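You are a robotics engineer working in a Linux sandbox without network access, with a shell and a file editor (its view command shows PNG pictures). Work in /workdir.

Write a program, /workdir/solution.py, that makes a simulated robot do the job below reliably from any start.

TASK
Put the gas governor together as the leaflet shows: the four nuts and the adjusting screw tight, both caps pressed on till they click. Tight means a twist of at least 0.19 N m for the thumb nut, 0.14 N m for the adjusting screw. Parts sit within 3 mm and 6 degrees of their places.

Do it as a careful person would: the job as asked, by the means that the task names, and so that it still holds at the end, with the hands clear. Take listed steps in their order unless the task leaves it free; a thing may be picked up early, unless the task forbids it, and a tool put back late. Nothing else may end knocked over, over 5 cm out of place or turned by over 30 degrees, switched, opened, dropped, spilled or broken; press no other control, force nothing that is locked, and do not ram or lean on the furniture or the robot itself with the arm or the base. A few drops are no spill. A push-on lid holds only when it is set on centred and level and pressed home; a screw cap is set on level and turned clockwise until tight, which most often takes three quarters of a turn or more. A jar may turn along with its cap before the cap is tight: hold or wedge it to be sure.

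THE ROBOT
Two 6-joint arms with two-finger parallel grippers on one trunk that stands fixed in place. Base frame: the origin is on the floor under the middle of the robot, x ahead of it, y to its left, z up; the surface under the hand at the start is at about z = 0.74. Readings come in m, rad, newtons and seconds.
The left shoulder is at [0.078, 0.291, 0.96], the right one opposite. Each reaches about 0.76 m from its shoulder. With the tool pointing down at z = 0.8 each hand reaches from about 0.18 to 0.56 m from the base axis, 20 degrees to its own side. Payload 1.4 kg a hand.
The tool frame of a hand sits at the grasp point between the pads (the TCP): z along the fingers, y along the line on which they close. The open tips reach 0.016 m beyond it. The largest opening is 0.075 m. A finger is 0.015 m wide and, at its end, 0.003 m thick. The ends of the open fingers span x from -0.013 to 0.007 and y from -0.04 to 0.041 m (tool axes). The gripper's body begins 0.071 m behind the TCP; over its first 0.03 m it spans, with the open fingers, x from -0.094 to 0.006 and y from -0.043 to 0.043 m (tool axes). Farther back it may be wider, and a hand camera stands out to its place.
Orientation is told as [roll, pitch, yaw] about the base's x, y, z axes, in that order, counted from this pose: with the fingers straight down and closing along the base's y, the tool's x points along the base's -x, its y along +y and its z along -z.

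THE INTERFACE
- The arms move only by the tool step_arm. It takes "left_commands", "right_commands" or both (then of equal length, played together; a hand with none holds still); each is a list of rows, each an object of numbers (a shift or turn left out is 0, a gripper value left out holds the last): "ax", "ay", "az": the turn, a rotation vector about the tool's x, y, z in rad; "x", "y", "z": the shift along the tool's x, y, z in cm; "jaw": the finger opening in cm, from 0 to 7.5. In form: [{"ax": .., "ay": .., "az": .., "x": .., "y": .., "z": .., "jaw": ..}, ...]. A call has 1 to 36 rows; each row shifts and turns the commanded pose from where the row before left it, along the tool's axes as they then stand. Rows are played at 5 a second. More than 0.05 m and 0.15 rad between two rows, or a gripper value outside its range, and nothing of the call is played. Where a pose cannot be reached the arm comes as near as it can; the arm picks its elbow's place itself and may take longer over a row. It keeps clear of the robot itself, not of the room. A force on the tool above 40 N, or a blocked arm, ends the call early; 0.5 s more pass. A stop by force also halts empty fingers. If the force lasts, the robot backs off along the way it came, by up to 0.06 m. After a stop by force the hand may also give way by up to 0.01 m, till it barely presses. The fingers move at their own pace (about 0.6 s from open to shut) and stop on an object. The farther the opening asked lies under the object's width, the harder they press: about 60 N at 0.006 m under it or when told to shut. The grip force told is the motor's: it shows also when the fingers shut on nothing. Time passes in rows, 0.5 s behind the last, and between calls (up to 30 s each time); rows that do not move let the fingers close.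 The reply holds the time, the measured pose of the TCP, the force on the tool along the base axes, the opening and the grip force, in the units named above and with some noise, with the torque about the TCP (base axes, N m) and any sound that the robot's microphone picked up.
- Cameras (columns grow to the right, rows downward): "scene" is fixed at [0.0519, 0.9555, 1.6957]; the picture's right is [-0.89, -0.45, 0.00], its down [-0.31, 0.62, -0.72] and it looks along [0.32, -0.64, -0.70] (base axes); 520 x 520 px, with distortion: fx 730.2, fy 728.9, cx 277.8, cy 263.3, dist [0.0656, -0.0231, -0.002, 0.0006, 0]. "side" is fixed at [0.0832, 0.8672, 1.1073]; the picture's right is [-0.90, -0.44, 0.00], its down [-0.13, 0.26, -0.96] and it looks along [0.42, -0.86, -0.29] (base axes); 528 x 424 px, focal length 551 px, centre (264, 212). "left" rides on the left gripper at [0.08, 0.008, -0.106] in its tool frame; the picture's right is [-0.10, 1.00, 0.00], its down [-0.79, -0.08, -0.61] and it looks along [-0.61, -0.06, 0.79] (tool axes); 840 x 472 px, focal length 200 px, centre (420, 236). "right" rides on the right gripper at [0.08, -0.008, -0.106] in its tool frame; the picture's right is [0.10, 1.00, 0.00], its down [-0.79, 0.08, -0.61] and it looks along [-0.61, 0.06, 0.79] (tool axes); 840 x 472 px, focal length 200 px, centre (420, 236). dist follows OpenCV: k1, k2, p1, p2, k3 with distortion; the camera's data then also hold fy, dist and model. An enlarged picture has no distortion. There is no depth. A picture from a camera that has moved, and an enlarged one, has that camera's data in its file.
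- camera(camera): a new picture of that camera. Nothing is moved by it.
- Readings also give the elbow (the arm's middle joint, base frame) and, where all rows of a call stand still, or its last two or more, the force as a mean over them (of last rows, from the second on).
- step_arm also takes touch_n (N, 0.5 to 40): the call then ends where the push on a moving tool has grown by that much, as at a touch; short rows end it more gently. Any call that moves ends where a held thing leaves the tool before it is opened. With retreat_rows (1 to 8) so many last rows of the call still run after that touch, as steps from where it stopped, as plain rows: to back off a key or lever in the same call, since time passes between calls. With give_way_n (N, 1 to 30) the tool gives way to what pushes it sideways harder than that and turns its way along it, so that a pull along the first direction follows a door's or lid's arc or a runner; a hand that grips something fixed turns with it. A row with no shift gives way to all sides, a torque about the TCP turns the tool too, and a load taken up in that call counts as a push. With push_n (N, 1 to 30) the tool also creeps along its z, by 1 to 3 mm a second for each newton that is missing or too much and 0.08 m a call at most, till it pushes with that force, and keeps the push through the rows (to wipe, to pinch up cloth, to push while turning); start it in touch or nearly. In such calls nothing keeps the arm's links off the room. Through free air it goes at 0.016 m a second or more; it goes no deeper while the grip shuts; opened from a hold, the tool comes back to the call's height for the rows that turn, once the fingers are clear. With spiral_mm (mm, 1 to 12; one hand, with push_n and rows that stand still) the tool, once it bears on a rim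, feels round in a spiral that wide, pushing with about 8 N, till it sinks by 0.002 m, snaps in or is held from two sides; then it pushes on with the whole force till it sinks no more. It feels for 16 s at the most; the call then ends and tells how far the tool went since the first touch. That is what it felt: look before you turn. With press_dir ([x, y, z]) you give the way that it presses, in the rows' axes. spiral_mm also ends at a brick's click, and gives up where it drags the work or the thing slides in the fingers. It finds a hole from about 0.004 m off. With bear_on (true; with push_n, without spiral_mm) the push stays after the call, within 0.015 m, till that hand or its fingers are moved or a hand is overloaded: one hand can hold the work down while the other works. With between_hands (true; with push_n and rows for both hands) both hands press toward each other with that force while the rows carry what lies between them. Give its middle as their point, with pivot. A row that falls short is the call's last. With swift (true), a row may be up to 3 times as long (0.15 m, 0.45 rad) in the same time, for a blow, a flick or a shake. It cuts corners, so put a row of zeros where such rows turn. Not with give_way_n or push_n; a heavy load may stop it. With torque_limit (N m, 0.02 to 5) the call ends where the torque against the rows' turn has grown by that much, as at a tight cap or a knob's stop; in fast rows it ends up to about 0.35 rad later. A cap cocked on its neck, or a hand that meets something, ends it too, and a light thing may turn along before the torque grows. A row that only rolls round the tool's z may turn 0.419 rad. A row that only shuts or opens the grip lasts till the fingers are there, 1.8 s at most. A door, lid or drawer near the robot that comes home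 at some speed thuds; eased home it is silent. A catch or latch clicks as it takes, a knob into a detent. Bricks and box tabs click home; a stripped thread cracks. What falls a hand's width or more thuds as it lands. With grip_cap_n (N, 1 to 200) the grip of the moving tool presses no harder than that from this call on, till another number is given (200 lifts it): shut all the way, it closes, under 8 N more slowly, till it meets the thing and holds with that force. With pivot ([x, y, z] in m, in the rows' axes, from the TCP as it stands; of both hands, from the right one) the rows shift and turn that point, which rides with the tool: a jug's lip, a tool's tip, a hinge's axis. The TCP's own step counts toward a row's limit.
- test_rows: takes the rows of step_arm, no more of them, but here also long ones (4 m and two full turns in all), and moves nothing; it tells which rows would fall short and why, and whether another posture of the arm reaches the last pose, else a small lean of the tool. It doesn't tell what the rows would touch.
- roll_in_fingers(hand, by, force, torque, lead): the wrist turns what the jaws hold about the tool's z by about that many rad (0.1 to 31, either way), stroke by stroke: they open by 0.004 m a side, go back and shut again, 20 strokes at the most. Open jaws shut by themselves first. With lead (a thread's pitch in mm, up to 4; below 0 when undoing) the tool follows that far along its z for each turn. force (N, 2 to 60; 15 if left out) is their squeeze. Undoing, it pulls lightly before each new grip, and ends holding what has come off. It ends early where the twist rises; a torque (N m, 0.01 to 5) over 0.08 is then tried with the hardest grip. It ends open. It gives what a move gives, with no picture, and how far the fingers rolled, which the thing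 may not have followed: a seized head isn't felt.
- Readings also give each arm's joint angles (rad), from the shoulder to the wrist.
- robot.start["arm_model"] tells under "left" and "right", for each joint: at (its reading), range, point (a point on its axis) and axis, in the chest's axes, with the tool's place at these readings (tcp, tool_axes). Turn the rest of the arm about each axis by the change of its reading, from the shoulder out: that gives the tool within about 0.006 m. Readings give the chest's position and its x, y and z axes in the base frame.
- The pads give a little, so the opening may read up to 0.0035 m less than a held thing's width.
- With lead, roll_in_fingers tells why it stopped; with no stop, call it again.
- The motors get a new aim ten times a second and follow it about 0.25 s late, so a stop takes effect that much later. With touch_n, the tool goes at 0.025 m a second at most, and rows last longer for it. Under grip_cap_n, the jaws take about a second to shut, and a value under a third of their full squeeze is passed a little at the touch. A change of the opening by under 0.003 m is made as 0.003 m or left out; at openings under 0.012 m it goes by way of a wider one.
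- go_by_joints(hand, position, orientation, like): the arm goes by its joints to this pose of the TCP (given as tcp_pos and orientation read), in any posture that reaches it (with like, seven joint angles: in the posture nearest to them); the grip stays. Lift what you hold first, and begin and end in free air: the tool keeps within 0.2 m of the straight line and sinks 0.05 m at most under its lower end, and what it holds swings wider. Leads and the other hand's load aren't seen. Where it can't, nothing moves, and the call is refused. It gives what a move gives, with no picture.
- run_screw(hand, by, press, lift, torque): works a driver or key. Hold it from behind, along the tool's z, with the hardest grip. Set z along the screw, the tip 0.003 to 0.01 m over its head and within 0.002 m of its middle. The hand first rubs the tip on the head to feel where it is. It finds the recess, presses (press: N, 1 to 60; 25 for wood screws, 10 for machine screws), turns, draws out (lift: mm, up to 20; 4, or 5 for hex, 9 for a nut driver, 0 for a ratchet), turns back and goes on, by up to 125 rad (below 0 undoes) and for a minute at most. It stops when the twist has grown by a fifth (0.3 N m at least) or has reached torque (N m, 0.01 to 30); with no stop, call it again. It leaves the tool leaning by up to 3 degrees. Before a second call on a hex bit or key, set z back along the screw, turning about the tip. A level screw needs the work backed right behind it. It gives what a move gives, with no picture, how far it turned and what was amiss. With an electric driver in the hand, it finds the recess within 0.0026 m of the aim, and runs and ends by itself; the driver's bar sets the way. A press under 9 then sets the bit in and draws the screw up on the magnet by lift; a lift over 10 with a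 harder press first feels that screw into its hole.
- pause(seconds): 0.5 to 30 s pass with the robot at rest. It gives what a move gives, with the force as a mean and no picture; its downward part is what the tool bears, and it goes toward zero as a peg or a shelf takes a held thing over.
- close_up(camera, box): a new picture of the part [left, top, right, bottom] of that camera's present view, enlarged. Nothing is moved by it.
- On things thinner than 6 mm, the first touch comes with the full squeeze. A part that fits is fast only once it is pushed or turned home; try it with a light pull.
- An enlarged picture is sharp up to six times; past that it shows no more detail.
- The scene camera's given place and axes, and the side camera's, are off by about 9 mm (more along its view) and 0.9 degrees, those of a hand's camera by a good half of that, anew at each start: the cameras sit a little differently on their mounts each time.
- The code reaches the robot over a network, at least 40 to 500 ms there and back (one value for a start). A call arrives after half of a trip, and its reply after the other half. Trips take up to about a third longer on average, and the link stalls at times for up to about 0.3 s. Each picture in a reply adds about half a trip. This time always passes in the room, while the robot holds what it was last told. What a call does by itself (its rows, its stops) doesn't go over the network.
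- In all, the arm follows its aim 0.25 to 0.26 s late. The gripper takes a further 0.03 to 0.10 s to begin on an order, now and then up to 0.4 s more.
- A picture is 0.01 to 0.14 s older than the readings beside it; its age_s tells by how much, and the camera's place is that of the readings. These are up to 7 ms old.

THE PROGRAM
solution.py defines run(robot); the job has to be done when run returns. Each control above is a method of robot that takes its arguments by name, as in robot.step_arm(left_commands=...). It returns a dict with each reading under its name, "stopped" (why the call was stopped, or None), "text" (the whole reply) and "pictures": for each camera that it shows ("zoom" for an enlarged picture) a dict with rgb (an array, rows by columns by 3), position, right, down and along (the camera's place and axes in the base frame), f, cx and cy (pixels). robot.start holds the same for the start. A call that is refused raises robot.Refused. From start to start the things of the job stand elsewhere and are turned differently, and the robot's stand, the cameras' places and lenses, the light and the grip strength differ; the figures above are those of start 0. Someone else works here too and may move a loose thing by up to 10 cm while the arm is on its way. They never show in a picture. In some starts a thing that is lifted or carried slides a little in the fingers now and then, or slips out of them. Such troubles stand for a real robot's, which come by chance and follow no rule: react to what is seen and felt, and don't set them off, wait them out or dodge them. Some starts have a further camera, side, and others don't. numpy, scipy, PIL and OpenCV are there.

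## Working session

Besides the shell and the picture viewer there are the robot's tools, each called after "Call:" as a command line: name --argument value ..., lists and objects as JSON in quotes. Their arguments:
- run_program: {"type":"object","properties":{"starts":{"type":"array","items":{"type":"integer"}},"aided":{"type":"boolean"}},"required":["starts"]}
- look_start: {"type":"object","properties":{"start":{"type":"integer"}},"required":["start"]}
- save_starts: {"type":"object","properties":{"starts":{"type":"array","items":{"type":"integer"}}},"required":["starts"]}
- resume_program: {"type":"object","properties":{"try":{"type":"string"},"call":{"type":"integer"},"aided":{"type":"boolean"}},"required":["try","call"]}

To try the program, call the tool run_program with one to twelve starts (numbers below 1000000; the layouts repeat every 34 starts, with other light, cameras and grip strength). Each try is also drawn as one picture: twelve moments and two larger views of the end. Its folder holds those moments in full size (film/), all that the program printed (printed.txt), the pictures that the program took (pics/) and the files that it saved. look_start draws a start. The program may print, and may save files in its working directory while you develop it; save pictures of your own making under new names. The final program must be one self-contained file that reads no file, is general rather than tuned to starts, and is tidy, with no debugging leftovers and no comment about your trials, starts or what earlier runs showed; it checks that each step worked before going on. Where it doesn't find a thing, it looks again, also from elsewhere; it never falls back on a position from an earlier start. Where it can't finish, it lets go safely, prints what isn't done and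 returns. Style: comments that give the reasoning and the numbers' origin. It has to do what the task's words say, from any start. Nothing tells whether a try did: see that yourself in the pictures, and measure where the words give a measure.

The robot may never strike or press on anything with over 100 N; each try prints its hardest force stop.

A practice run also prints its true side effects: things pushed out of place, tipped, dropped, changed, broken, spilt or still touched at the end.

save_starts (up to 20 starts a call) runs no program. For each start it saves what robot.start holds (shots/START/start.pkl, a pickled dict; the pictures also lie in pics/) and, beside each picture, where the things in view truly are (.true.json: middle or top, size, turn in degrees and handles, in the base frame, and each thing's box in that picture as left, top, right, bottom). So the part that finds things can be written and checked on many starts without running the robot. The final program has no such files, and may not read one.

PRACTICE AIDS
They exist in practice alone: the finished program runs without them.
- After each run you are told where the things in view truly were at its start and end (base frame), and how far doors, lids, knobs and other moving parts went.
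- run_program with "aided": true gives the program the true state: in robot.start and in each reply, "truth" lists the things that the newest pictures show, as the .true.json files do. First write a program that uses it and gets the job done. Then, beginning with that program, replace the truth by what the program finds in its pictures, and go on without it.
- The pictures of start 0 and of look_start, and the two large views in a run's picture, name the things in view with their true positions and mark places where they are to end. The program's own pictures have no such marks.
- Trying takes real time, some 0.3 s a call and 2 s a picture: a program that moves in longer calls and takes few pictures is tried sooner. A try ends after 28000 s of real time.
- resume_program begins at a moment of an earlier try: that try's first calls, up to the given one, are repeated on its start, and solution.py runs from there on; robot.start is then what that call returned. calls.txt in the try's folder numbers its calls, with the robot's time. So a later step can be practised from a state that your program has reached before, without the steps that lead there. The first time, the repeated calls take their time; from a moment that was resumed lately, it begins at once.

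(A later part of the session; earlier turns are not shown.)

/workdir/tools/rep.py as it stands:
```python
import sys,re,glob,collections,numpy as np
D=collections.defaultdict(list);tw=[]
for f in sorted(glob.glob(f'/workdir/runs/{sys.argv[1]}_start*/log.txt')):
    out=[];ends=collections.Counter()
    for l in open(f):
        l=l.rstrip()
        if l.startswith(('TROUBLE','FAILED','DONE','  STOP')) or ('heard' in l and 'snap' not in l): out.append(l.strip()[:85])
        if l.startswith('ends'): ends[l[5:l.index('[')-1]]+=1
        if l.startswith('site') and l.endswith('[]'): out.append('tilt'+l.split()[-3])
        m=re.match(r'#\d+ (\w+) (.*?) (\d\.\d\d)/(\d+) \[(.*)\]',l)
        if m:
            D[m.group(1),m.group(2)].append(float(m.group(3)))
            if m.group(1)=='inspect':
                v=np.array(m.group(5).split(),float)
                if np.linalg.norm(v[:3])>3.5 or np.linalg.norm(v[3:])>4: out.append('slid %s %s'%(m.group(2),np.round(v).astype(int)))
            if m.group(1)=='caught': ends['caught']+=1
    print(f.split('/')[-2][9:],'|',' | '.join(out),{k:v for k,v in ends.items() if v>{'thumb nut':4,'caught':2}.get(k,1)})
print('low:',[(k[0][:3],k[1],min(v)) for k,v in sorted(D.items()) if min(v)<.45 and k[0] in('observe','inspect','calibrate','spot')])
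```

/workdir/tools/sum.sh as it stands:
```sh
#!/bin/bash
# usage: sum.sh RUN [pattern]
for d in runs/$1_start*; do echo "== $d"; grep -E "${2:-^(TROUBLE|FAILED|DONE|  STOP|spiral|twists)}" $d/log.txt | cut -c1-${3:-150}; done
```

Call:
run_program --starts '[198,204,205,206,207,208,209,210,211,212,213,214]' --aided true

```text
start 198: the program ran to its end; ended at 2380 s after 1385 calls; force stops 0; side effects: none; picture: runs/073_start198/film.png
truly, at the start (base frame, m): governor body middle [0.323, -0.248, 0.775], turned -93.0 degrees; filter ring middle [0.527, -0.283, 0.756], turned -54.0 degrees; valve spindle middle [0.56, 0.029, 0.762], turned 121.0 degrees; diaphragm middle [0.424, 0.214, 0.75], turned -67.0 degrees; spring middle [0.404, -0.08, 0.759], turned -123.0 degrees; spring button middle [0.479, -0.056, 0.747], turned -131.0 degrees; governor cover middle [0.509, -0.402, 0.775], turned 66.0 degrees; thumb nut middle [0.664, -0.366, 0.746], turned -97.0 degrees; thumb nut middle [0.538, -0.123, 0.746], turned -87.0 degrees; thumb nut middle [0.595, -0.268, 0.746], turned -40.0 degrees; thumb nut middle [0.33, -0.032, 0.746], turned -173.0 degrees; adjusting screw middle [0.582, -0.07, 0.752], turned 59.0 degrees; dust cap middle [0.389, -0.393, 0.753], turned -132.0 degrees; test point cap middle [0.643, 0.225, 0.749], turned -57.0 degrees; swirl disc middle [0.495, 0.52, 0.791], turned -90.0 degrees; swirl disc rest middle [0.495, 0.52, 0.745], turned -90.0 degrees
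truly, at the end (base frame, m): governor body middle [0.322, -0.249, 0.775], turned -94.0 degrees; filter ring middle [0.321, -0.249, 0.768], turned 16.0 degrees; valve spindle middle [0.322, -0.249, 0.774], turned 61.0 degrees; diaphragm middle [0.322, -0.248, 0.796], turned 177.0 degrees; spring middle [0.321, -0.249, 0.819], turned -146.0 degrees; spring button middle [0.321, -0.249, 0.84], turned 134.0 degrees; governor cover middle [0.321, -0.248, 0.823], turned -4.0 degrees; thumb nut middle [0.28, -0.285, 0.8], turned -144.0 degrees; thumb nut middle [0.285, -0.207, 0.8], turned -140.0 degrees; thumb nut middle [0.363, -0.212, 0.8], turned -18.0 degrees; thumb nut middle [0.358, -0.29, 0.8], turned 59.0 degrees; adjusting screw middle [0.321, -0.248, 0.861], turned 46.0 degrees; dust cap middle [0.321, -0.248, 0.864], turned -105.0 degrees; test point cap middle [0.318, -0.313, 0.793], turned 127.0 degrees; swirl disc middle [0.495, 0.52, 0.791], turned -90.0 degrees; swirl disc rest middle [0.495, 0.52, 0.745], turned -90.0 degrees

start 204: the program ran to its end; ended at 2057 s after 1374 calls; force stops 0; side effects: none; picture: runs/073_start204/film.png
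truly, at the start (base frame, m): governor body middle [0.5, 0.113, 0.775], turned -97.0 degrees; filter ring middle [0.297, 0.059, 0.756], turned 43.0 degrees; valve spindle middle [0.408, 0.408, 0.762], turned 124.0 degrees; diaphragm middle [0.504, 0.297, 0.75], turned 113.0 degrees; spring middle [0.367, 0.097, 0.759], turned -91.0 degrees; spring button middle [0.373, 0.141, 0.747], turned -89.0 degrees; governor cover middle [0.47, -0.093, 0.775], turned -90.0 degrees; thumb nut middle [0.613, 0.149, 0.746], turned 26.0 degrees; thumb nut middle [0.446, -0.003, 0.746], turned 119.0 degrees; thumb nut middle [0.546, -0.19, 0.746], turned 40.0 degrees; thumb nut middle [0.622, 0.092, 0.746], turned 66.0 degrees; adjusting screw middle [0.351, -0.039, 0.752], turned 51.0 degrees; dust cap middle [0.37, -0.223, 0.753], turned -128.0 degrees; test point cap middle [0.483, 0.474, 0.749], turned 118.0 degrees
truly, at the end (base frame, m): governor body middle [0.318, -0.04, 0.775], turned -1.0 degrees; filter ring middle [0.317, -0.04, 0.768], turned 27.0 degrees; valve spindle middle [0.318, -0.04, 0.774], turned 53.0 degrees; diaphragm middle [0.318, -0.04, 0.796], turned 89.0 degrees; spring middle [0.318, -0.04, 0.819], turned -79.0 degrees; spring button middle [0.318, -0.04, 0.84], turned -115.0 degrees; governor cover middle [0.319, -0.04, 0.823], turned -91.0 degrees; thumb nut middle [0.278, -0.078, 0.8], turned -116.0 degrees; thumb nut middle [0.358, -0.002, 0.8], turned 44.0 degrees; thumb nut middle [0.28, 0.0, 0.8], turned 3.0 degrees; thumb nut middle [0.356, -0.08, 0.8], turned -150.0 degrees; adjusting screw middle [0.319, -0.04, 0.861], turned 82.0 degrees; dust cap middle [0.319, -0.04, 0.864], turned -99.0 degrees; test point cap middle [0.382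, -0.041, 0.792], turned 148.0 degrees; swirl disc middle [0.445, 0.72, 0.791], turned -90.0 degrees; swirl disc rest middle [0.445, 0.72, 0.745], turned -90.0 degrees

start 205: the program ran to its end; ended at 2408 s after 1322 calls; force stops 0; side effects: none; picture: runs/073_start205/film.png
truly, at the start (base frame, m): governor body middle [0.393, 0.178, 0.775], turned 1.0 degrees; filter ring middle [0.526, 0.104, 0.756], turned 89.0 degrees; valve spindle middle [0.354, 0.289, 0.762], turned 125.0 degrees; diaphragm middle [0.517, 0.475, 0.75], turned 162.0 degrees; spring middle [0.399, 0.414, 0.759], turned -131.0 degrees; spring button middle [0.325, 0.46, 0.747], turned 71.0 degrees; governor cover middle [0.559, -0.095, 0.775], turned -9.0 degrees; thumb nut middle [0.523, 0.174, 0.746], turned -158.0 degrees; thumb nut middle [0.431, 0.035, 0.746], turned -108.0 degrees; thumb nut middle [0.635, 0.248, 0.746], turned -136.0 degrees; thumb nut middle [0.495, 0.024, 0.746], turned 76.0 degrees; adjusting screw middle [0.332, -0.098, 0.752], turned 24.0 degrees; dust cap middle [0.657, 0.117, 0.753], turned -80.0 degrees; test point cap middle [0.488, 0.344, 0.749], turned 53.0 degrees
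truly, at the end (base frame, m): governor body middle [0.393, 0.178, 0.775], turned 0.0 degrees; filter ring middle [0.393, 0.178, 0.768], turned -167.0 degrees; valve spindle middle [0.392, 0.178, 0.774], turned 103.0 degrees; diaphragm middle [0.393, 0.178, 0.796], turned -90.0 degrees; spring middle [0.393, 0.178, 0.819], turned -174.0 degrees; spring button middle [0.393, 0.177, 0.84], turned 15.0 degrees; governor cover middle [0.392, 0.177, 0.823], turned 0.0 degrees; thumb nut middle [0.353, 0.139, 0.8], turned 170.0 degrees; thumb nut middle [0.432, 0.217, 0.8], turned -63.0 degrees; thumb nut middle [0.431, 0.139, 0.8], turned 147.0 degrees; thumb nut middle [0.354, 0.217, 0.8], turned -94.0 degrees; adjusting screw middle [0.392, 0.177, 0.861], turned 146.0 degrees; dust cap middle [0.392, 0.177, 0.864], turned -109.0 degrees; test point cap middle [0.457, 0.178, 0.792], turned 47.0 degrees

start 206: the program ran to its end; ended at 2357 s after 1337 calls; force stops 0; side effects: none; picture: runs/073_start206/film.png
truly, at the start (base frame, m): governor body middle [0.487, 0.187, 0.775], turned -75.0 degrees; filter ring middle [0.258, 0.111, 0.756], turned -16.0 degrees; valve spindle middle [0.381, 0.211, 0.762], turned -169.0 degrees; diaphragm middle [0.518, 0.366, 0.75], turned 58.0 degrees; spring middle [0.418, 0.311, 0.759], turned 38.0 degrees; spring button middle [0.472, 0.488, 0.747], turned -24.0 degrees; governor cover middle [0.494, 0.004, 0.775], turned 39.0 degrees; thumb nut middle [0.305, -0.092, 0.746], turned -124.0 degrees; thumb nut middle [0.292, 0.398, 0.746], turned -112.0 degrees; thumb nut middle [0.293, 0.249, 0.746], turned -174.0 degrees; thumb nut middle [0.371, -0.036, 0.746], turned -164.0 degrees; adjusting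 screw middle [0.397, -0.221, 0.752], turned 154.0 degrees; dust cap middle [0.408, -0.148, 0.753], turned -19.0 degrees; test point cap middle [0.401, 0.504, 0.749], turned 107.0 degrees
truly, at the end (base frame, m): governor body middle [0.329, 0.042, 0.775], turned 44.0 degrees; filter ring middle [0.329, 0.041, 0.768], turned -47.0 degrees; valve spindle middle [0.329, 0.041, 0.774], turned 155.0 degrees; diaphragm middle [0.329, 0.042, 0.796], turned -46.0 degrees; spring middle [0.33, 0.042, 0.819], turned -16.0 degrees; spring button middle [0.329, 0.042, 0.84], turned -102.0 degrees; governor cover middle [0.33, 0.042, 0.823], turned 44.0 degrees; thumb nut middle [0.384, 0.041, 0.8], turned 165.0 degrees; thumb nut middle [0.328, -0.013, 0.8], turned 126.0 degrees; thumb nut middle [0.33, 0.097, 0.8], turned -144.0 degrees; thumb nut middle [0.274, 0.043, 0.8], turned 139.0 degrees; adjusting screw middle [0.33, 0.042, 0.861], turned -167.0 degrees; dust cap middle [0.33, 0.042, 0.864], turned 8.0 degrees; test point cap middle [0.375, 0.086, 0.792], turned 120.0 degrees; swirl disc middle [0.395, 0.82, 0.791], turned -90.0 degrees

start 207: the program ran to its end; ended at 2242 s after 1535 calls; force stops 0; side effects: none; picture: runs/073_start207/film.png
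truly, at the start (base frame, m): governor body middle [0.286, 0.168, 0.775], turned -34.0 degrees; filter ring middle [0.269, 0.288, 0.756], turned -76.0 degrees; valve spindle middle [0.391, 0.477, 0.762], turned -64.0 degrees; diaphragm middle [0.535, 0.479, 0.75], turned -93.0 degrees; spring middle [0.409, 0.367, 0.759], turned 169.0 degrees; spring button middle [0.241, 0.422, 0.747], turned 63.0 degrees; governor cover middle [0.477, 0.014, 0.775], turned -76.0 degrees; thumb nut middle [0.348, -0.048, 0.746], turned -141.0 degrees; thumb nut middle [0.252, 0.028, 0.746], turned -143.0 degrees; thumb nut middle [0.385, 0.019, 0.746], turned 170.0 degrees; thumb nut middle [0.516, 0.191, 0.746], turned 91.0 degrees; adjusting screw middle [0.288, -0.164, 0.752], turned -101.0 degrees; dust cap middle [0.461, -0.099, 0.753], turned -160.0 degrees; test point cap middle [0.465, 0.348, 0.749], turned 155.0 degrees; governor leaflet middle [0.697, 0.181, 0.873], turned -88.0 degrees
truly, at the end (base frame, m): governor body middle [0.329, 0.148, 0.775], turned -32.0 degrees; filter ring middle [0.33, 0.149, 0.768], turned -101.0 degrees; valve spindle middle [0.33, 0.149, 0.774], turned -124.0 degrees; diaphragm middle [0.33, 0.148, 0.796], turned 58.0 degrees; spring middle [0.329, 0.149, 0.819], turned 129.0 degrees; spring button middle [0.33, 0.149, 0.84], turned -46.0 degrees; governor cover middle [0.33, 0.148, 0.823], turned -122.0 degrees; thumb nut middle [0.276, 0.136, 0.8], turned -64.0 degrees; thumb nut middle [0.383, 0.161, 0.8], turned -90.0 degrees; thumb nut middle [0.317, 0.202, 0.8], turned -91.0 degrees; thumb nut middle [0.342, 0.095, 0.8], turned 96.0 degrees; adjusting screw middle [0.33, 0.148, 0.861], turned -22.0 degrees; dust cap middle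 [0.33, 0.148, 0.864], turned -122.0 degrees; test point cap middle [0.384, 0.115, 0.792], turned 116.0 degrees; swirl disc middle [0.395, 0.82, 0.791], turned -90.0 degrees

start 208: the program ran to its end; ended at 1965 s after 1560 calls; force stops 0; side effects: none; picture: runs/073_start208/film.png
truly, at the start (base frame, m): governor body middle [0.441, 0.26, 0.775], turned -91.0 degrees; filter ring middle [0.55, 0.287, 0.756], turned -154.0 degrees; valve spindle middle [0.55, 0.473, 0.762], turned -130.0 degrees; diaphragm middle [0.292, 0.179, 0.75], turned 156.0 degrees; spring middle [0.358, 0.445, 0.759], turned -105.0 degrees; spring button middle [0.25, 0.312, 0.747], turned -68.0 degrees; governor cover middle [0.594, 0.102, 0.775], turned -84.0 degrees; thumb nut middle [0.621, 0.208, 0.746], turned -51.0 degrees; thumb nut middle [0.43, -0.071, 0.746], turned 168.0 degrees; thumb nut middle [0.559, -0.151, 0.746], turned 110.0 degrees; thumb nut middle [0.476, 0.02, 0.746], turned 31.0 degrees; adjusting screw middle [0.616, -0.055, 0.752], turned 38.0 degrees; dust cap middle [0.431, 0.126, 0.753], turned 125.0 degrees; test point cap middle [0.38, 0.38, 0.749], turned -104.0 degrees
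truly, at the end (base frame, m): governor body middle [0.443, 0.26, 0.775], turned -92.0 degrees; filter ring middle [0.442, 0.259, 0.768], turned -72.0 degrees; valve spindle middle [0.442, 0.26, 0.774], turned -164.0 degrees; diaphragm middle [0.442, 0.259, 0.796], turned 178.0 degrees; spring middle [0.442, 0.259, 0.819], turned -143.0 degrees; spring button middle [0.442, 0.259, 0.84], turned -143.0 degrees; governor cover middle [0.443, 0.259, 0.823], turned -93.0 degrees; thumb nut middle [0.483, 0.297, 0.8], turned 170.0 degrees; thumb nut middle [0.405, 0.3, 0.8], turned 14.0 degrees; thumb nut middle [0.402, 0.222, 0.8], turned 43.0 degrees; thumb nut middle [0.48, 0.219, 0.8], turned 89.0 degrees; adjusting screw middle [0.443, 0.259, 0.861], turned 109.0 degrees; dust cap middle [0.443, 0.259, 0.864], turned 160.0 degrees; test point cap middle [0.44, 0.196, 0.792], turned 151.0 degrees

start 209: the program ran to its end; ended at 2142 s after 1422 calls; force stops 0; side effects: none; picture: runs/073_start209/film.png
truly, at the start (base frame, m): governor body middle [0.55, -0.053, 0.775], turned 17.0 degrees; filter ring middle [0.411, 0.129, 0.756], turned 14.0 degrees; valve spindle middle [0.331, 0.251, 0.762], turned 90.0 degrees; diaphragm middle [0.597, 0.346, 0.75], turned 25.0 degrees; spring middle [0.427, -0.032, 0.759], turned -90.0 degrees; spring button middle [0.474, 0.175, 0.747], turned 38.0 degrees; governor cover middle [0.406, -0.317, 0.775], turned -86.0 degrees; thumb nut middle [0.375, 0.016, 0.746], turned -91.0 degrees; thumb nut middle [0.524, -0.164, 0.746], turned 37.0 degrees; thumb nut middle [0.632, -0.237, 0.746], turned 114.0 degrees; thumb nut middle [0.304, -0.02, 0.746], turned 117.0 degrees; adjusting screw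 middle [0.53, 0.104, 0.752], turned -108.0 degrees; dust cap middle [0.517, -0.232, 0.753], turned 75.0 degrees; test point cap middle [0.359, 0.14, 0.749], turned 130.0 degrees; swirl disc middle [0.495, 0.62, 0.791], turned -90.0 degrees; swirl disc rest middle [0.495, 0.62, 0.745], turned -90.0 degrees
truly, at the end (base frame, m): governor body middle [0.448, 0.318, 0.775], turned 90.0 degrees; filter ring middle [0.448, 0.317, 0.768], turned 44.0 degrees; valve spindle middle [0.448, 0.317, 0.774], turned 104.0 degrees; diaphragm middle [0.448, 0.318, 0.796], turned 90.0 degrees; spring middle [0.448, 0.317, 0.819], turned 49.0 degrees; spring button middle [0.448, 0.317, 0.84], turned 59.0 degrees; governor cover middle [0.449, 0.318, 0.823], turned 0.0 degrees; thumb nut middle [0.487, 0.279, 0.8], turned -124.0 degrees; thumb nut middle [0.409, 0.279, 0.8], turned -30.0 degrees; thumb nut middle [0.487, 0.357, 0.8], turned -158.0 degrees; thumb nut middle [0.409, 0.357, 0.8], turned -129.0 degrees; adjusting screw middle [0.449, 0.318, 0.861], turned 25.0 degrees; dust cap middle [0.449, 0.318, 0.864], turned -115.0 degrees; test point cap middle [0.448, 0.382, 0.792], turned -111.0 degrees; swirl disc middle [0.495, 0.62, 0.791], turned -90.0 degrees; swirl disc rest middle [0.495, 0.62, 0.745], turned -90.0 degrees

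start 210: the program ran to its end; ended at 1837 s after 1473 calls; force stops 0; side effects: none; picture: runs/073_start210/film.png
truly, at the start (base frame, m): governor body middle [0.506, 0.139, 0.775], turned 8.0 degrees; filter ring middle [0.563, 0.264, 0.756], turned 160.0 degrees; valve spindle middle [0.536, 0.339, 0.762], turned 54.0 degrees; diaphragm middle [0.352, 0.22, 0.75], turned -12.0 degrees; spring middle [0.438, 0.38, 0.759], turned 162.0 degrees; spring button middle [0.471, 0.308, 0.747], turned 57.0 degrees; governor cover middle [0.498, -0.145, 0.775], turned 80.0 degrees; thumb nut middle [0.625, 0.065, 0.746], turned 18.0 degrees; thumb nut middle [0.569, -0.263, 0.746], turned 119.0 degrees; thumb nut middle [0.404, -0.038, 0.746], turned -108.0 degrees; thumb nut middle [0.538, 0.023, 0.746], turned -43.0 degrees; adjusting screw middle [0.656, -0.066, 0.752], turned -123.0 degrees; dust cap middle [0.484, -0.317, 0.753], turned 2.0 degrees; test point cap middle [0.642, 0.021, 0.749], turned -160.0 degrees; swirl disc middle [0.495, 0.72, 0.791], turned -90.0 degrees; swirl disc rest middle [0.495, 0.72, 0.745], turned -90.0 degrees
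truly, at the end (base frame, m): governor body middle [0.348, -0.017, 0.775], turned -1.0 degrees; filter ring middle [0.348, -0.018, 0.768], turned -143.0 degrees; valve spindle middle [0.348, -0.017, 0.774], turned 71.0 degrees; diaphragm middle [0.348, -0.017, 0.796], turned -1.0 degrees; spring middle [0.347, -0.017, 0.819], turned 98.0 degrees; spring button middle [0.348, -0.017, 0.84], turned 3.0 degrees; governor cover middle [0.348, -0.017, 0.823], turned 89.0 degrees; thumb nut middle [0.386, -0.056, 0.8], turned -150.0 degrees; thumb nut middle [0.309, 0.023, 0.8], turned -61.0 degrees; thumb nut middle [0.387, 0.022, 0.8], turned -135.0 degrees; thumb nut middle [0.308, -0.055, 0.8], turned -169.0 degrees; adjusting screw middle [0.348, -0.017, 0.861], turned -102.0 degrees; dust cap middle [0.348, -0.017, 0.865], turned 49.0 degrees; test point cap middle [0.412, -0.018, 0.792], turned -125.0 degrees; swirl disc middle [0.495, 0.72, 0.791], turned -90.0 degrees; swirl disc rest middle [0.495, 0.72, 0.745], turned -90.0 degrees

start 211: the program ran to its end; ended at 2181 s after 1781 calls; force stops 0; side effects: none; picture: runs/073_start211/film.png
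truly, at the start (base frame, m): governor body middle [0.4, 0.222, 0.775], turned 82.0 degrees; filter ring middle [0.421, -0.173, 0.756], turned -100.0 degrees; valve spindle middle [0.46, 0.065, 0.762], turned 25.0 degrees; diaphragm middle [0.563, 0.265, 0.75], turned -167.0 degrees; spring middle [0.282, 0.241, 0.759], turned -97.0 degrees; spring button middle [0.4, 0.076, 0.747], turned -71.0 degrees; governor cover middle [0.317, -0.317, 0.775], turned -168.0 degrees; thumb nut middle [0.455, -0.079, 0.746], turned 56.0 degrees; thumb nut middle [0.532, -0.154, 0.746], turned -5.0 degrees; thumb nut middle [0.529, 0.022, 0.746], turned 93.0 degrees; thumb nut middle [0.558, -0.328, 0.746], turned 78.0 degrees; adjusting screw middle [0.36, -0.049, 0.752], turned -90.0 degrees; dust cap middle [0.288, -0.169, 0.753], turned -107.0 degrees; test point cap middle [0.307, 0.344, 0.749], turned -157.0 degrees
truly, at the end (base frame, m): governor body middle [0.398, 0.222, 0.775], turned 83.0 degrees; filter ring middle [0.398, 0.222, 0.768], turned -30.0 degrees; valve spindle middle [0.397, 0.223, 0.774], turned 128.0 degrees; diaphragm middle [0.397, 0.223, 0.796], turned 172.0 degrees; spring middle [0.397, 0.223, 0.819], turned -86.0 degrees; spring button middle [0.396, 0.223, 0.84], turned -56.0 degrees; governor cover middle [0.397, 0.223, 0.823], turned -97.0 degrees; thumb nut middle [0.432, 0.179, 0.8], turned 29.0 degrees; thumb nut middle [0.354, 0.189, 0.8], turned -12.0 degrees; thumb nut middle [0.364, 0.266, 0.8], turned -160.0 degrees; thumb nut middle [0.442, 0.256, 0.8], turned -150.0 degrees; adjusting screw middle [0.397, 0.223, 0.861], turned 0.0 degrees; dust cap middle [0.397, 0.223, 0.864], turned -50.0 degrees; test point cap middle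 [0.406, 0.285, 0.793], turned -87.0 degrees; swirl disc middle [0.445, 0.67, 0.791], turned -90.0 degrees; swirl disc rest middle [0.445, 0.67, 0.745], turned -90.0 degrees

start 212: the program ran to its end; ended at 2336 s after 1514 calls; force stops 0; side effects: none; picture: runs/073_start212/film.png
truly, at the start (base frame, m): governor body middle [0.4, 0.416, 0.775], turned -32.0 degrees; filter ring middle [0.313, 0.202, 0.756], turned -93.0 degrees; valve spindle middle [0.268, 0.447, 0.762], turned 121.0 degrees; diaphragm middle [0.602, 0.477, 0.75], turned 75.0 degrees; spring middle [0.305, 0.276, 0.759], turned 86.0 degrees; spring button middle [0.33, 0.545, 0.747], turned 18.0 degrees; governor cover middle [0.502, -0.109, 0.775], turned 177.0 degrees; thumb nut middle [0.565, 0.072, 0.746], turned -32.0 degrees; thumb nut middle [0.552, 0.231, 0.746], turned -131.0 degrees; thumb nut middle [0.479, 0.077, 0.746], turned 119.0 degrees; thumb nut middle [0.395, 0.195, 0.746], turned 68.0 degrees; adjusting screw middle [0.342, 0.019, 0.752], turned -177.0 degrees; dust cap middle [0.387, -0.11, 0.753], turned -9.0 degrees; test point cap middle [0.542, 0.329, 0.749], turned 24.0 degrees
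truly, at the end (base frame, m): governor body middle [0.398, 0.413, 0.775], turned 17.0 degrees; filter ring middle [0.399, 0.412, 0.768], turned -55.0 degrees; valve spindle middle [0.398, 0.413, 0.774], turned 102.0 degrees; diaphragm middle [0.399, 0.413, 0.796], turned 106.0 degrees; spring middle [0.398, 0.413, 0.819], turned -117.0 degrees; spring button middle [0.399, 0.413, 0.84], turned -7.0 degrees; governor cover middle [0.399, 0.413, 0.823], turned -74.0 degrees; thumb nut middle [0.447, 0.387, 0.8], turned -71.0 degrees; thumb nut middle [0.35, 0.439, 0.8], turned 64.0 degrees; thumb nut middle [0.372, 0.364, 0.8], turned 83.0 degrees; thumb nut middle [0.425, 0.461, 0.8], turned 117.0 degrees; adjusting screw middle [0.399, 0.413, 0.861], turned -114.0 degrees; dust cap middle [0.399, 0.413, 0.864], turned 78.0 degrees; test point cap middle [0.46, 0.431, 0.792], turned 126.0 degrees

start 213: the program ran to its end; ended at 2104 s after 1551 calls; force stops 0; side effects: none; picture: runs/073_start213/film.png
truly, at the start (base frame, m): governor body middle [0.471, 0.348, 0.775], turned 3.0 degrees; filter ring middle [0.612, 0.287, 0.756], turned 141.0 degrees; valve spindle middle [0.386, 0.446, 0.762], turned 79.0 degrees; diaphragm middle [0.34, 0.046, 0.75], turned -68.0 degrees; spring middle [0.616, 0.205, 0.759], turned -43.0 degrees; spring button middle [0.583, 0.07, 0.747], turned 103.0 degrees; governor cover middle [0.482, 0.078, 0.775], turned 180.0 degrees; thumb nut middle [0.568, -0.129, 0.746], turned -102.0 degrees; thumb nut middle [0.528, 0.213, 0.746], turned -131.0 degrees; thumb nut middle [0.372, -0.169, 0.746], turned -120.0 degrees; thumb nut middle [0.485, -0.027, 0.746], turned 70.0 degrees; adjusting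 screw middle [0.272, -0.132, 0.752], turned -165.0 degrees; dust cap middle [0.441, -0.192, 0.753], turned -95.0 degrees; test point cap middle [0.338, 0.2, 0.749], turned -167.0 degrees
truly, at the end (base frame, m): governor body middle [0.337, -0.028, 0.775], turned -1.0 degrees; filter ring middle [0.336, -0.028, 0.768], turned 94.0 degrees; valve spindle middle [0.336, -0.028, 0.774], turned 4.0 degrees; diaphragm middle [0.337, -0.028, 0.796], turned -91.0 degrees; spring middle [0.336, -0.028, 0.819], turned -99.0 degrees; spring button middle [0.337, -0.028, 0.84], turned 90.0 degrees; governor cover middle [0.337, -0.028, 0.823], turned -90.0 degrees; thumb nut middle [0.376, -0.068, 0.8], turned -82.0 degrees; thumb nut middle [0.298, -0.067, 0.8], turned 163.0 degrees; thumb nut middle [0.377, 0.01, 0.8], turned -98.0 degrees; thumb nut middle [0.299, 0.011, 0.8], turned -158.0 degrees; adjusting screw middle [0.337, -0.028, 0.861], turned -70.0 degrees; dust cap middle [0.337, -0.028, 0.865], turned -66.0 degrees; test point cap middle [0.401, -0.029, 0.792], turned 152.0 degrees; swirl disc middle [0.445, 0.77, 0.791], turned -90.0 degrees; swirl disc rest middle [0.445, 0.77, 0.745], turned -90.0 degrees

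start 214: the program ran to its end; ended at 2176 s after 1415 calls; force stops 0; side effects: none; picture: runs/073_start214/film.png
truly, at the start (base frame, m): governor body middle [0.503, 0.026, 0.775], turned -94.0 degrees; filter ring middle [0.384, 0.135, 0.756], turned 174.0 degrees; valve spindle middle [0.533, 0.137, 0.762], turned -20.0 degrees; diaphragm middle [0.454, 0.332, 0.75], turned 36.0 degrees; spring middle [0.612, 0.24, 0.759], turned 48.0 degrees; spring button middle [0.282, 0.13, 0.747], turned 30.0 degrees; governor cover middle [0.535, -0.286, 0.775], turned -64.0 degrees; thumb nut middle [0.334, 0.031, 0.746], turned -120.0 degrees; thumb nut middle [0.563, -0.177, 0.746], turned 54.0 degrees; thumb nut middle [0.53, -0.104, 0.746], turned -147.0 degrees; thumb nut middle [0.391, -0.181, 0.746], turned 116.0 degrees; adjusting screw middle [0.309, -0.217, 0.752], turned -130.0 degrees; dust cap middle [0.41, -0.095, 0.753], turned 24.0 degrees; test point cap middle [0.56, 0.279, 0.749], turned -29.0 degrees
truly, at the end (base frame, m): governor body middle [0.347, 0.017, 0.775], turned -4.0 degrees; filter ring middle [0.347, 0.018, 0.768], turned 150.0 degrees; valve spindle middle [0.348, 0.018, 0.774], turned 53.0 degrees; diaphragm middle [0.347, 0.017, 0.796], turned -4.0 degrees; spring middle [0.347, 0.017, 0.819], turned 2.0 degrees; spring button middle [0.347, 0.017, 0.84], turned -14.0 degrees; governor cover middle [0.347, 0.017, 0.823], turned 86.0 degrees; thumb nut middle [0.388, 0.053, 0.8], turned -6.0 degrees; thumb nut middle [0.383, -0.024, 0.8], turned 79.0 degrees; thumb nut middle [0.311, 0.059, 0.8], turned 20.0 degrees; thumb nut middle [0.305, -0.019, 0.8], turned 111.0 degrees; adjusting screw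 middle [0.347, 0.017, 0.861], turned -98.0 degrees; dust cap middle [0.348, 0.017, 0.865], turned 74.0 degrees; test point cap middle [0.411, 0.013, 0.793], turned 74.0 degrees; swirl disc middle [0.445, 0.67, 0.791], turned -90.0 degrees; swirl disc rest middle [0.445, 0.67, 0.745], turned -90.0 degrees
```

```bash
cd /workdir && python3 tools/rep.py 073; grep -h twists runs/073*/log.txt | sed 's/.*\[//; s/\]//' | awk '{print $NF}' | sort -n | uniq -c | tr '\n' ' '; echo; tools/sum.sh 073 "twists" 200 | head -40
```

```text
198 | TROUBLE the diaphragm is not where it was 523.4 | DONE 2372.2 real 1738 {'filter ring': 2}
204 | tilt0 | DONE 2049.4 real 1695 {}
205 | TROUBLE the thumb nut is not where it was 900.2 | DONE 2399.4 real 1849 {}
206 | tilt0 | slid body [ 4 -1  1  0  4  1] | TROUBLE the thumb nut is not where it was 1198.7 | DONE 2347.6 real 1812 {'thumb nut': 8}
207 | tilt0 | TROUBLE the diaphragm does not sit right 534.1 | DONE 2235.3 real 1704 {'caught': 5}
208 | STOP t287 stopped in row 3 (left hand): the held thing left the tool; the commanded p | TROUBLE the valve spindle is not in the fingers 287.7 | slid diaphragm [-1  0  4  0  0  0] | STOP t1107 stopped in row 5 (left hand): the held thing left the tool; the commanded  | TROUBLE the thumb nut is not in the fingers 1107.9 | DONE 1959.3 real 1642 {}
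209 | tilt30 | DONE 2135.0 real 1710 {}
210 | tilt0 | slid cover [ 0  0  1  0  0 -5] | DONE 1830.8 real 1522 {}
211 | STOP t606 stopped in row 4 (left hand): the held thing left the tool; the commanded p | TROUBLE the cover is not in the fingers 606.6 | >> t1255 heard: thud | STOP t1255 stopped in row 9 (left hand): the held thing left the tool; the commanded  | TROUBLE the thumb nut is not in the fingers 1256.0 | >> t1415 heard: thud | STOP t1415 stopped in row 5 (left hand): the held thing left the tool; the commanded  | TROUBLE the thumb nut is not in the fingers 1415.7 | DONE 2175.2 real 1750 {}
212 | tilt0 | >> t585 heard: thud | STOP t585 stopped in row 5 (left hand): the held thing left the tool; the commanded p | TROUBLE the spring is not in the fingers 586.6 | slid spring [-2  0  1  0 -6  0] | DONE 2329.8 real 1787 {'test point cap': 2}
213 | TROUBLE the diaphragm is not where it was 237.0 | tilt0 | TROUBLE the spring has moved 627.8 | STOP t1299 stopped in row 5 (right hand): the held thing left the tool; the commanded | TROUBLE the thumb nut is not in the fingers 1300.3 | DONE 2096.9 real 1668 {}
214 | tilt12 | DONE 2167.9 real 1733 {}
low: [('cal', 'right', 0.29), ('ins', 'spring', 0.41), ('obs', 'body', 0.36), ('obs', 'diaphragm', 0.02), ('obs', 'spring', 0.34), ('obs', 'thumb nut', 0.03), ('spo', 'body', 0.26)]
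      1 0.26       1 0.27       1 0.30       5 0.31       7 0.32       6 0.33       9 0.34       5 0.35       3 0.36       8 0.37       5 0.38       5 0.39       3 0.40       1 0.41       1 0.44       1 0.45 
== runs/073_start198
twists [0.00 0.07 0.08 0.11 0.15 0.23 0.29 0.33]
twists [0.00 0.09 0.13 0.20 0.24 0.38]
twists [0.00 0.12 0.16 0.16 0.25 0.34]
twists [0.00 0.12 0.12 0.12 0.26 0.27 0.39]
twists [0.00 0.19 0.21 0.40]
== runs/073_start204
twists [0.00 0.04 0.01 0.09 0.05 0.02 0.05 0.05 0.08 0.12 0.10 0.13 0.22 0.23 0.31]
twists [0.00 0.08 0.11 0.09 0.16 0.13 0.12 0.13 0.14 0.22 0.25 0.30 0.37]
twists [0.00 0.03 0.07 0.05 0.14 0.21 0.28 0.36]
twists [ 0.00 -0.05 -0.03  0.00  0.00  0.07  0.08  0.08  0.14  0.18  0.19  0.26  0.30  0.38]
twists [0.00 0.15 0.21 0.17 0.25 0.39]
== runs/073_start205
twists [0.00 0.06 0.12 0.13 0.17 0.25 0.26 0.37]
twists [0.00 0.04 0.07 0.07 0.12 0.12 0.20 0.21 0.27 0.34]
twists [0.00 0.12 0.13 0.11 0.18 0.23 0.27]
twists [0.00 0.27 0.38]
twists [0.00 0.00 0.04 0.09 0.11 0.18 0.23 0.30 0.40]
twists [0.00 0.17 0.21 0.19 0.34]
== runs/073_start206
twists [0.00 0.06 0.15 0.14 0.21 0.30 0.36]
twists [0.00 0.09 0.14 0.16 0.22 0.32]
twists [0.00 0.10 0.10 0.17 0.24 0.22 0.30 0.34]
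twists [0.00 0.07 0.12 0.26 0.29 0.34]
twists [0.00 0.22 0.25 0.35]
== runs/073_start207
twists [0.00 0.04 0.10 0.10 0.11 0.16 0.27 0.44]
twists [0.00 0.08 0.13 0.21 0.23 0.29 0.35]
twists [0.00 0.11 0.21 0.25 0.25 0.33]
twists [0.00 0.09 0.15 0.12 0.20 0.28 0.34]
twists [0.00 0.19 0.26]
== runs/073_start208
twists [0.00 0.09 0.06 0.10 0.13 0.19 0.28 0.31]
twists [0.00 0.12 0.12 0.18 0.20 0.27 0.39]
twists [0.00 0.08 0.07 0.08 0.12 0.11 0.17 0.16 0.26 0.37]
twists [ 0.00 -0.01  0.00  0.02  0.03  0.07  0.09  0.14  0.23  0.29  0.35]
twists [0.00 0.22 0.22 0.32]
== runs/073_start209
twists [0.00 0.09 0.13 0.16 0.20 0.19 0.31 0.39]
twists [0.00 0.10 0.13 0.20 0.19 0.08 0.16 0.25 0.32]
```

View /workdir/runs/073_start198/film.png

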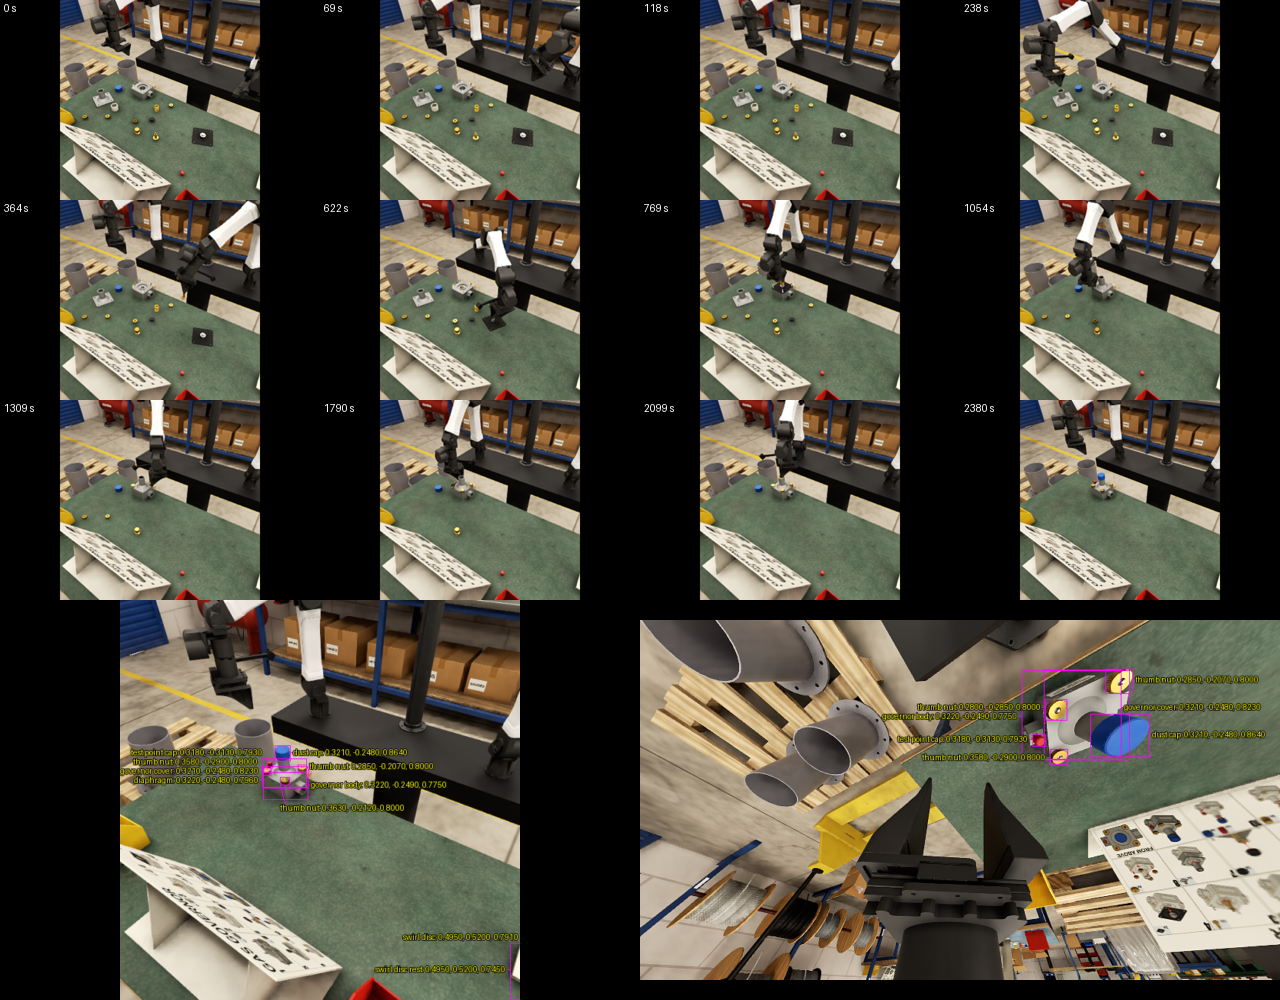

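```bash
cd /workdir && sed -n '/STEP diaphragm/,/STEP spring /p' runs/073_start207/log.txt | grep -v "^  sink" | cut -c1-150; echo ======; grep -n "ends thumb" runs/073_start206/log.txt | cut -c1-120
```

```text
STEP diaphragm 393.7
shift diaphragm [538.65 480.77] [440.00 490.00] 0 0 left 22
#52 observe diaphragm 0.55/337 [-1.14 -0.57  1.27 -0.03]
#53 observe diaphragm 0.67/324 [ 0.29  0.25 -0.08  0.10]
t409 l lower p [532.89 479.96 761.06] F [-1.00 -1.10  0.90] w38.8 g0 
t412 l shut p [533.37 481.01 763.22] F [-0.40  0.90 -1.00] w26.0 g1 
#54 inspect diaphragm 0.69/279 [ 0.13  0.26 -0.42 -0.47  0.15 -0.03]
#55 inspect diaphragm 0.58/280 [ 0.65 -0.08 -0.16 -0.01 -0.63 -0.11]
t426 l lower p [438.11 488.72 762.30] F [-1.20 -0.60 -0.50] w21.6 g7 stopped in row 8 (left hand): the force on the tool changed 
t427 l lower p [437.49 489.46 762.00] F [-1.30 -0.20  0.80] w21.6 g7 stopped in row 2 (left hand): the force on the tool changed 
#56 observe diaphragm 0.56/331 [0.88 0.65 0.27 0.25]
#57 observe diaphragm 0.61/318 [ 3.40  1.62  0.88 -0.08]
#58 observe diaphragm 0.60/316 [ 0.86 -0.34  0.23 -0.11]
t447 l lower p [445.40 492.65 765.02] F [-1.00 -0.10  0.50] w38.4 g0 
t448 l lower p [445.81 492.23 762.92] F [-0.90  0.00  1.20] w38.4 g0 
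t451 l shut p [445.09 492.44 761.61] F [-0.40 -0.50  0.50] w25.6 g2 
#59 inspect diaphragm 0.63/285 [ 0.01  0.29  0.80 -0.60 -0.34  0.00]
#60 inspect diaphragm 0.57/284 [-0.01 -0.03 -0.00 -0.15  0.00  0.06]
#61 observe body 0.60/601 [ 3.16 -0.73  0.34  0.07]
#62 observe body 0.60/601 [ 0.30 -0.17  0.01  0.00]
#63 inspect diaphragm 0.59/286 [ 0.17 -0.07  0.10  0.05 -0.31 -0.16]
#64 observe body 0.73/108 [-3.17  0.69 -0.93 -0.11]
#65 observe body 0.64/111 [ 0.19 -0.33 -0.16  0.01]
TRUE diaphragm [ 1.00  4.00 70.00] seat 46 tilt 0 rel 0 body [327.00 147.00] -30.0
#66 observe body 0.64/144 [ 0.20  0.46 -0.20 -0.04]
#67 caught diaphragm 0.63/323 [ 1.05  3.84 69.93  0.22]
TRUE diaphragm [-0.00  4.00 70.00] seat 46 tilt 0 rel 0 body [327.00 147.00] -30.0
TRUE diaphragm [-1.00  0.00 48.00] seat 46 tilt 12 rel 0 body [327.00 147.00] -30.0
#68 observe body 0.68/144 [ 0.39 -0.42  0.19 -0.07]
#69 caught diaphragm 0.21/326 [-3.33 -1.91 69.96  0.64]
t530 l lower p [325.92 146.72 834.59] F [ 0.40 -0.50  2.30] w0.4 g0 stopped in row 14 (left hand): the force on the tool changed
t532 l lower p [325.82 146.62 834.49] F [0.30 0.10 2.50] w0.4 g0 stopped in row 3 (left hand): the force on the tool changed 
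pressed diaphragm 5 13.6
TROUBLE the diaphragm does not sit right 534.1
surveyed 597.3 [('spring', [410.0, 369.0]), ('spring button', [239.0, 424.0]), ('cover', [479.0, 12.0]), ('thumb nut', [346.0, -49.0]), ('thumb nut', 
  over 180 [ 477.37 -453.82 1028.85] [ 250.00 -430.00 1028.00] [-64.27 -70.56 -54.05]
#70 caught diaphragm 0.67/337 [ 0.72  1.14 58.55 11.49]
STEP diaphragm 606.7
shift diaphragm [326.78 147.82] [350.00 490.00] 11 0 left 0
#71 observe diaphragm 0.70/300 [-0.78 -0.75 -0.11 -0.13]
#72 observe diaphragm 0.66/294 [-0.09 -0.05  0.24 -0.01]
t622 l lower p [323.88 148.85 819.33] F [-0.40  0.10  0.30] w38.4 g0 
t625 l shut p [324.54 148.20 817.61] F [-0.10 -0.20 -0.10] w26.8 g7 
#73 inspect diaphragm 0.54/274 [-0.78  0.13  1.71 -0.38 -3.43  0.04]
#74 inspect diaphragm 0.63/267 [ 0.32  0.09  2.24 -0.22 -0.42 -0.26]
t640 l lower p [353.32 491.44 763.20] F [-1.10 -1.50  0.60] w22.8 g5 stopped in row 8 (left hand): the force on the tool changed 
t641 l lower p [353.84 492.40 763.50] F [1.40 0.40 0.60] w22.8 g4 stopped in row 2 (left hand): the force on the tool changed 
#75 observe diaphragm 0.72/296 [-0.41  0.13  0.95 -0.12]
#76 observe diaphragm 0.61/318 [-0.66 -1.05 -0.52 -0.06]
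#77 observe diaphragm 0.59/313 [ 0.11 -0.39 -0.18 -0.05]
t658 l lower p [350.08 486.99 762.75] F [-0.20  0.40  0.60] w38.8 g0 
t658 l lower p [350.05 487.93 760.78] F [-1.80 -0.80  0.70] w38.8 g0 
t661 l shut p [349.73 488.78 760.80] F [ 0.20 -0.40 -0.70] w26.0 g2 
#78 inspect diaphragm 0.61/278 [-0.40  0.40  0.47 -0.83 -0.09 -0.11]
#79 inspect diaphragm 0.59/278 [-0.14  0.00  0.17  0.05 -0.05  0.06]
#80 observe body 0.57/611 [ 2.60 -0.56  0.59  0.15]
#81 observe body 0.58/612 [ 0.26 -0.07 -0.03  0.01]
#82 inspect diaphragm 0.54/279 [ 0.31 -0.06 -0.01  0.04 -0.31 -0.09]
#83 observe body 0.75/97 [-2.02  1.01 -0.56  0.17]
#84 observe body 0.74/116 [-0.16 -0.40  0.08 -0.15]
TRUE diaphragm [-0.00  4.00 70.00] seat 46 tilt 0 rel 90 body [327.00 147.00] -30.0
#85 observe body 0.76/142 [-0.26 -0.28 -0.08 -0.21]
#86 caught diaphragm 0.65/315 [ 0.06  3.74 69.78  0.29]
TRUE diaphragm [-0.00  4.00 70.00] seat 46 tilt 0 rel 90 body [327.00 147.00] -30.0
TRUE diaphragm [ 0.00  0.00 46.00] seat 46 tilt 0 rel 90 body [327.00 147.00] -30.0
#87 observe body 0.57/146 [ 0.74  0.27  0.17 -0.00]
#88 caught diaphragm 0.16/322 [-0.83 -9.42 70.01  0.19]
t746 l lower p [324.11 148.67 821.27] F [1.00 0.20 0.00] w0.8 g0 stopped in row 25 (left hand): the force on the tool changed
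t748 l lower p [323.90 148.77 821.32] F [-0.80 -0.50 -0.20] w0.8 g0 stopped in row 4 (left hand): the force on the tool changed 
pressed diaphragm 5 0.3
TRUE diaphragm [ 0.00  0.00 46.00] seat 46 tilt 0 rel 90 body [327.00 147.00] -30.0
#89 observe body 0.68/603 [ 0.11 -0.94  0.36  0.27]
#90 sight diaphragm 0.67/317 [ 0.11 -0.01 45.79 46.00  0.38]
STEP spring 752.1
======
281:ends thumb nut [-0.67 -0.78 -0.70] [0 0]
318:ends thumb nut [-0.09  1.37 10.16] [0 0]
324:ends thumb nut [ 1.23 -1.42 10.16] [0.80 0.00]
331:ends thumb nut [0.22 0.28 9.65] [0.25 0.76]
338:ends thumb nut [-0.65  0.73  8.53] [-0.65  0.47]
349:ends thumb nut [-0.68 -0.66 -0.06] [-0.65 -0.47]
385:ends thumb nut [-0.03  0.43  0.08] [0 0]
423:ends thumb nut [-0.62  0.20 -0.59] [0 0]
```

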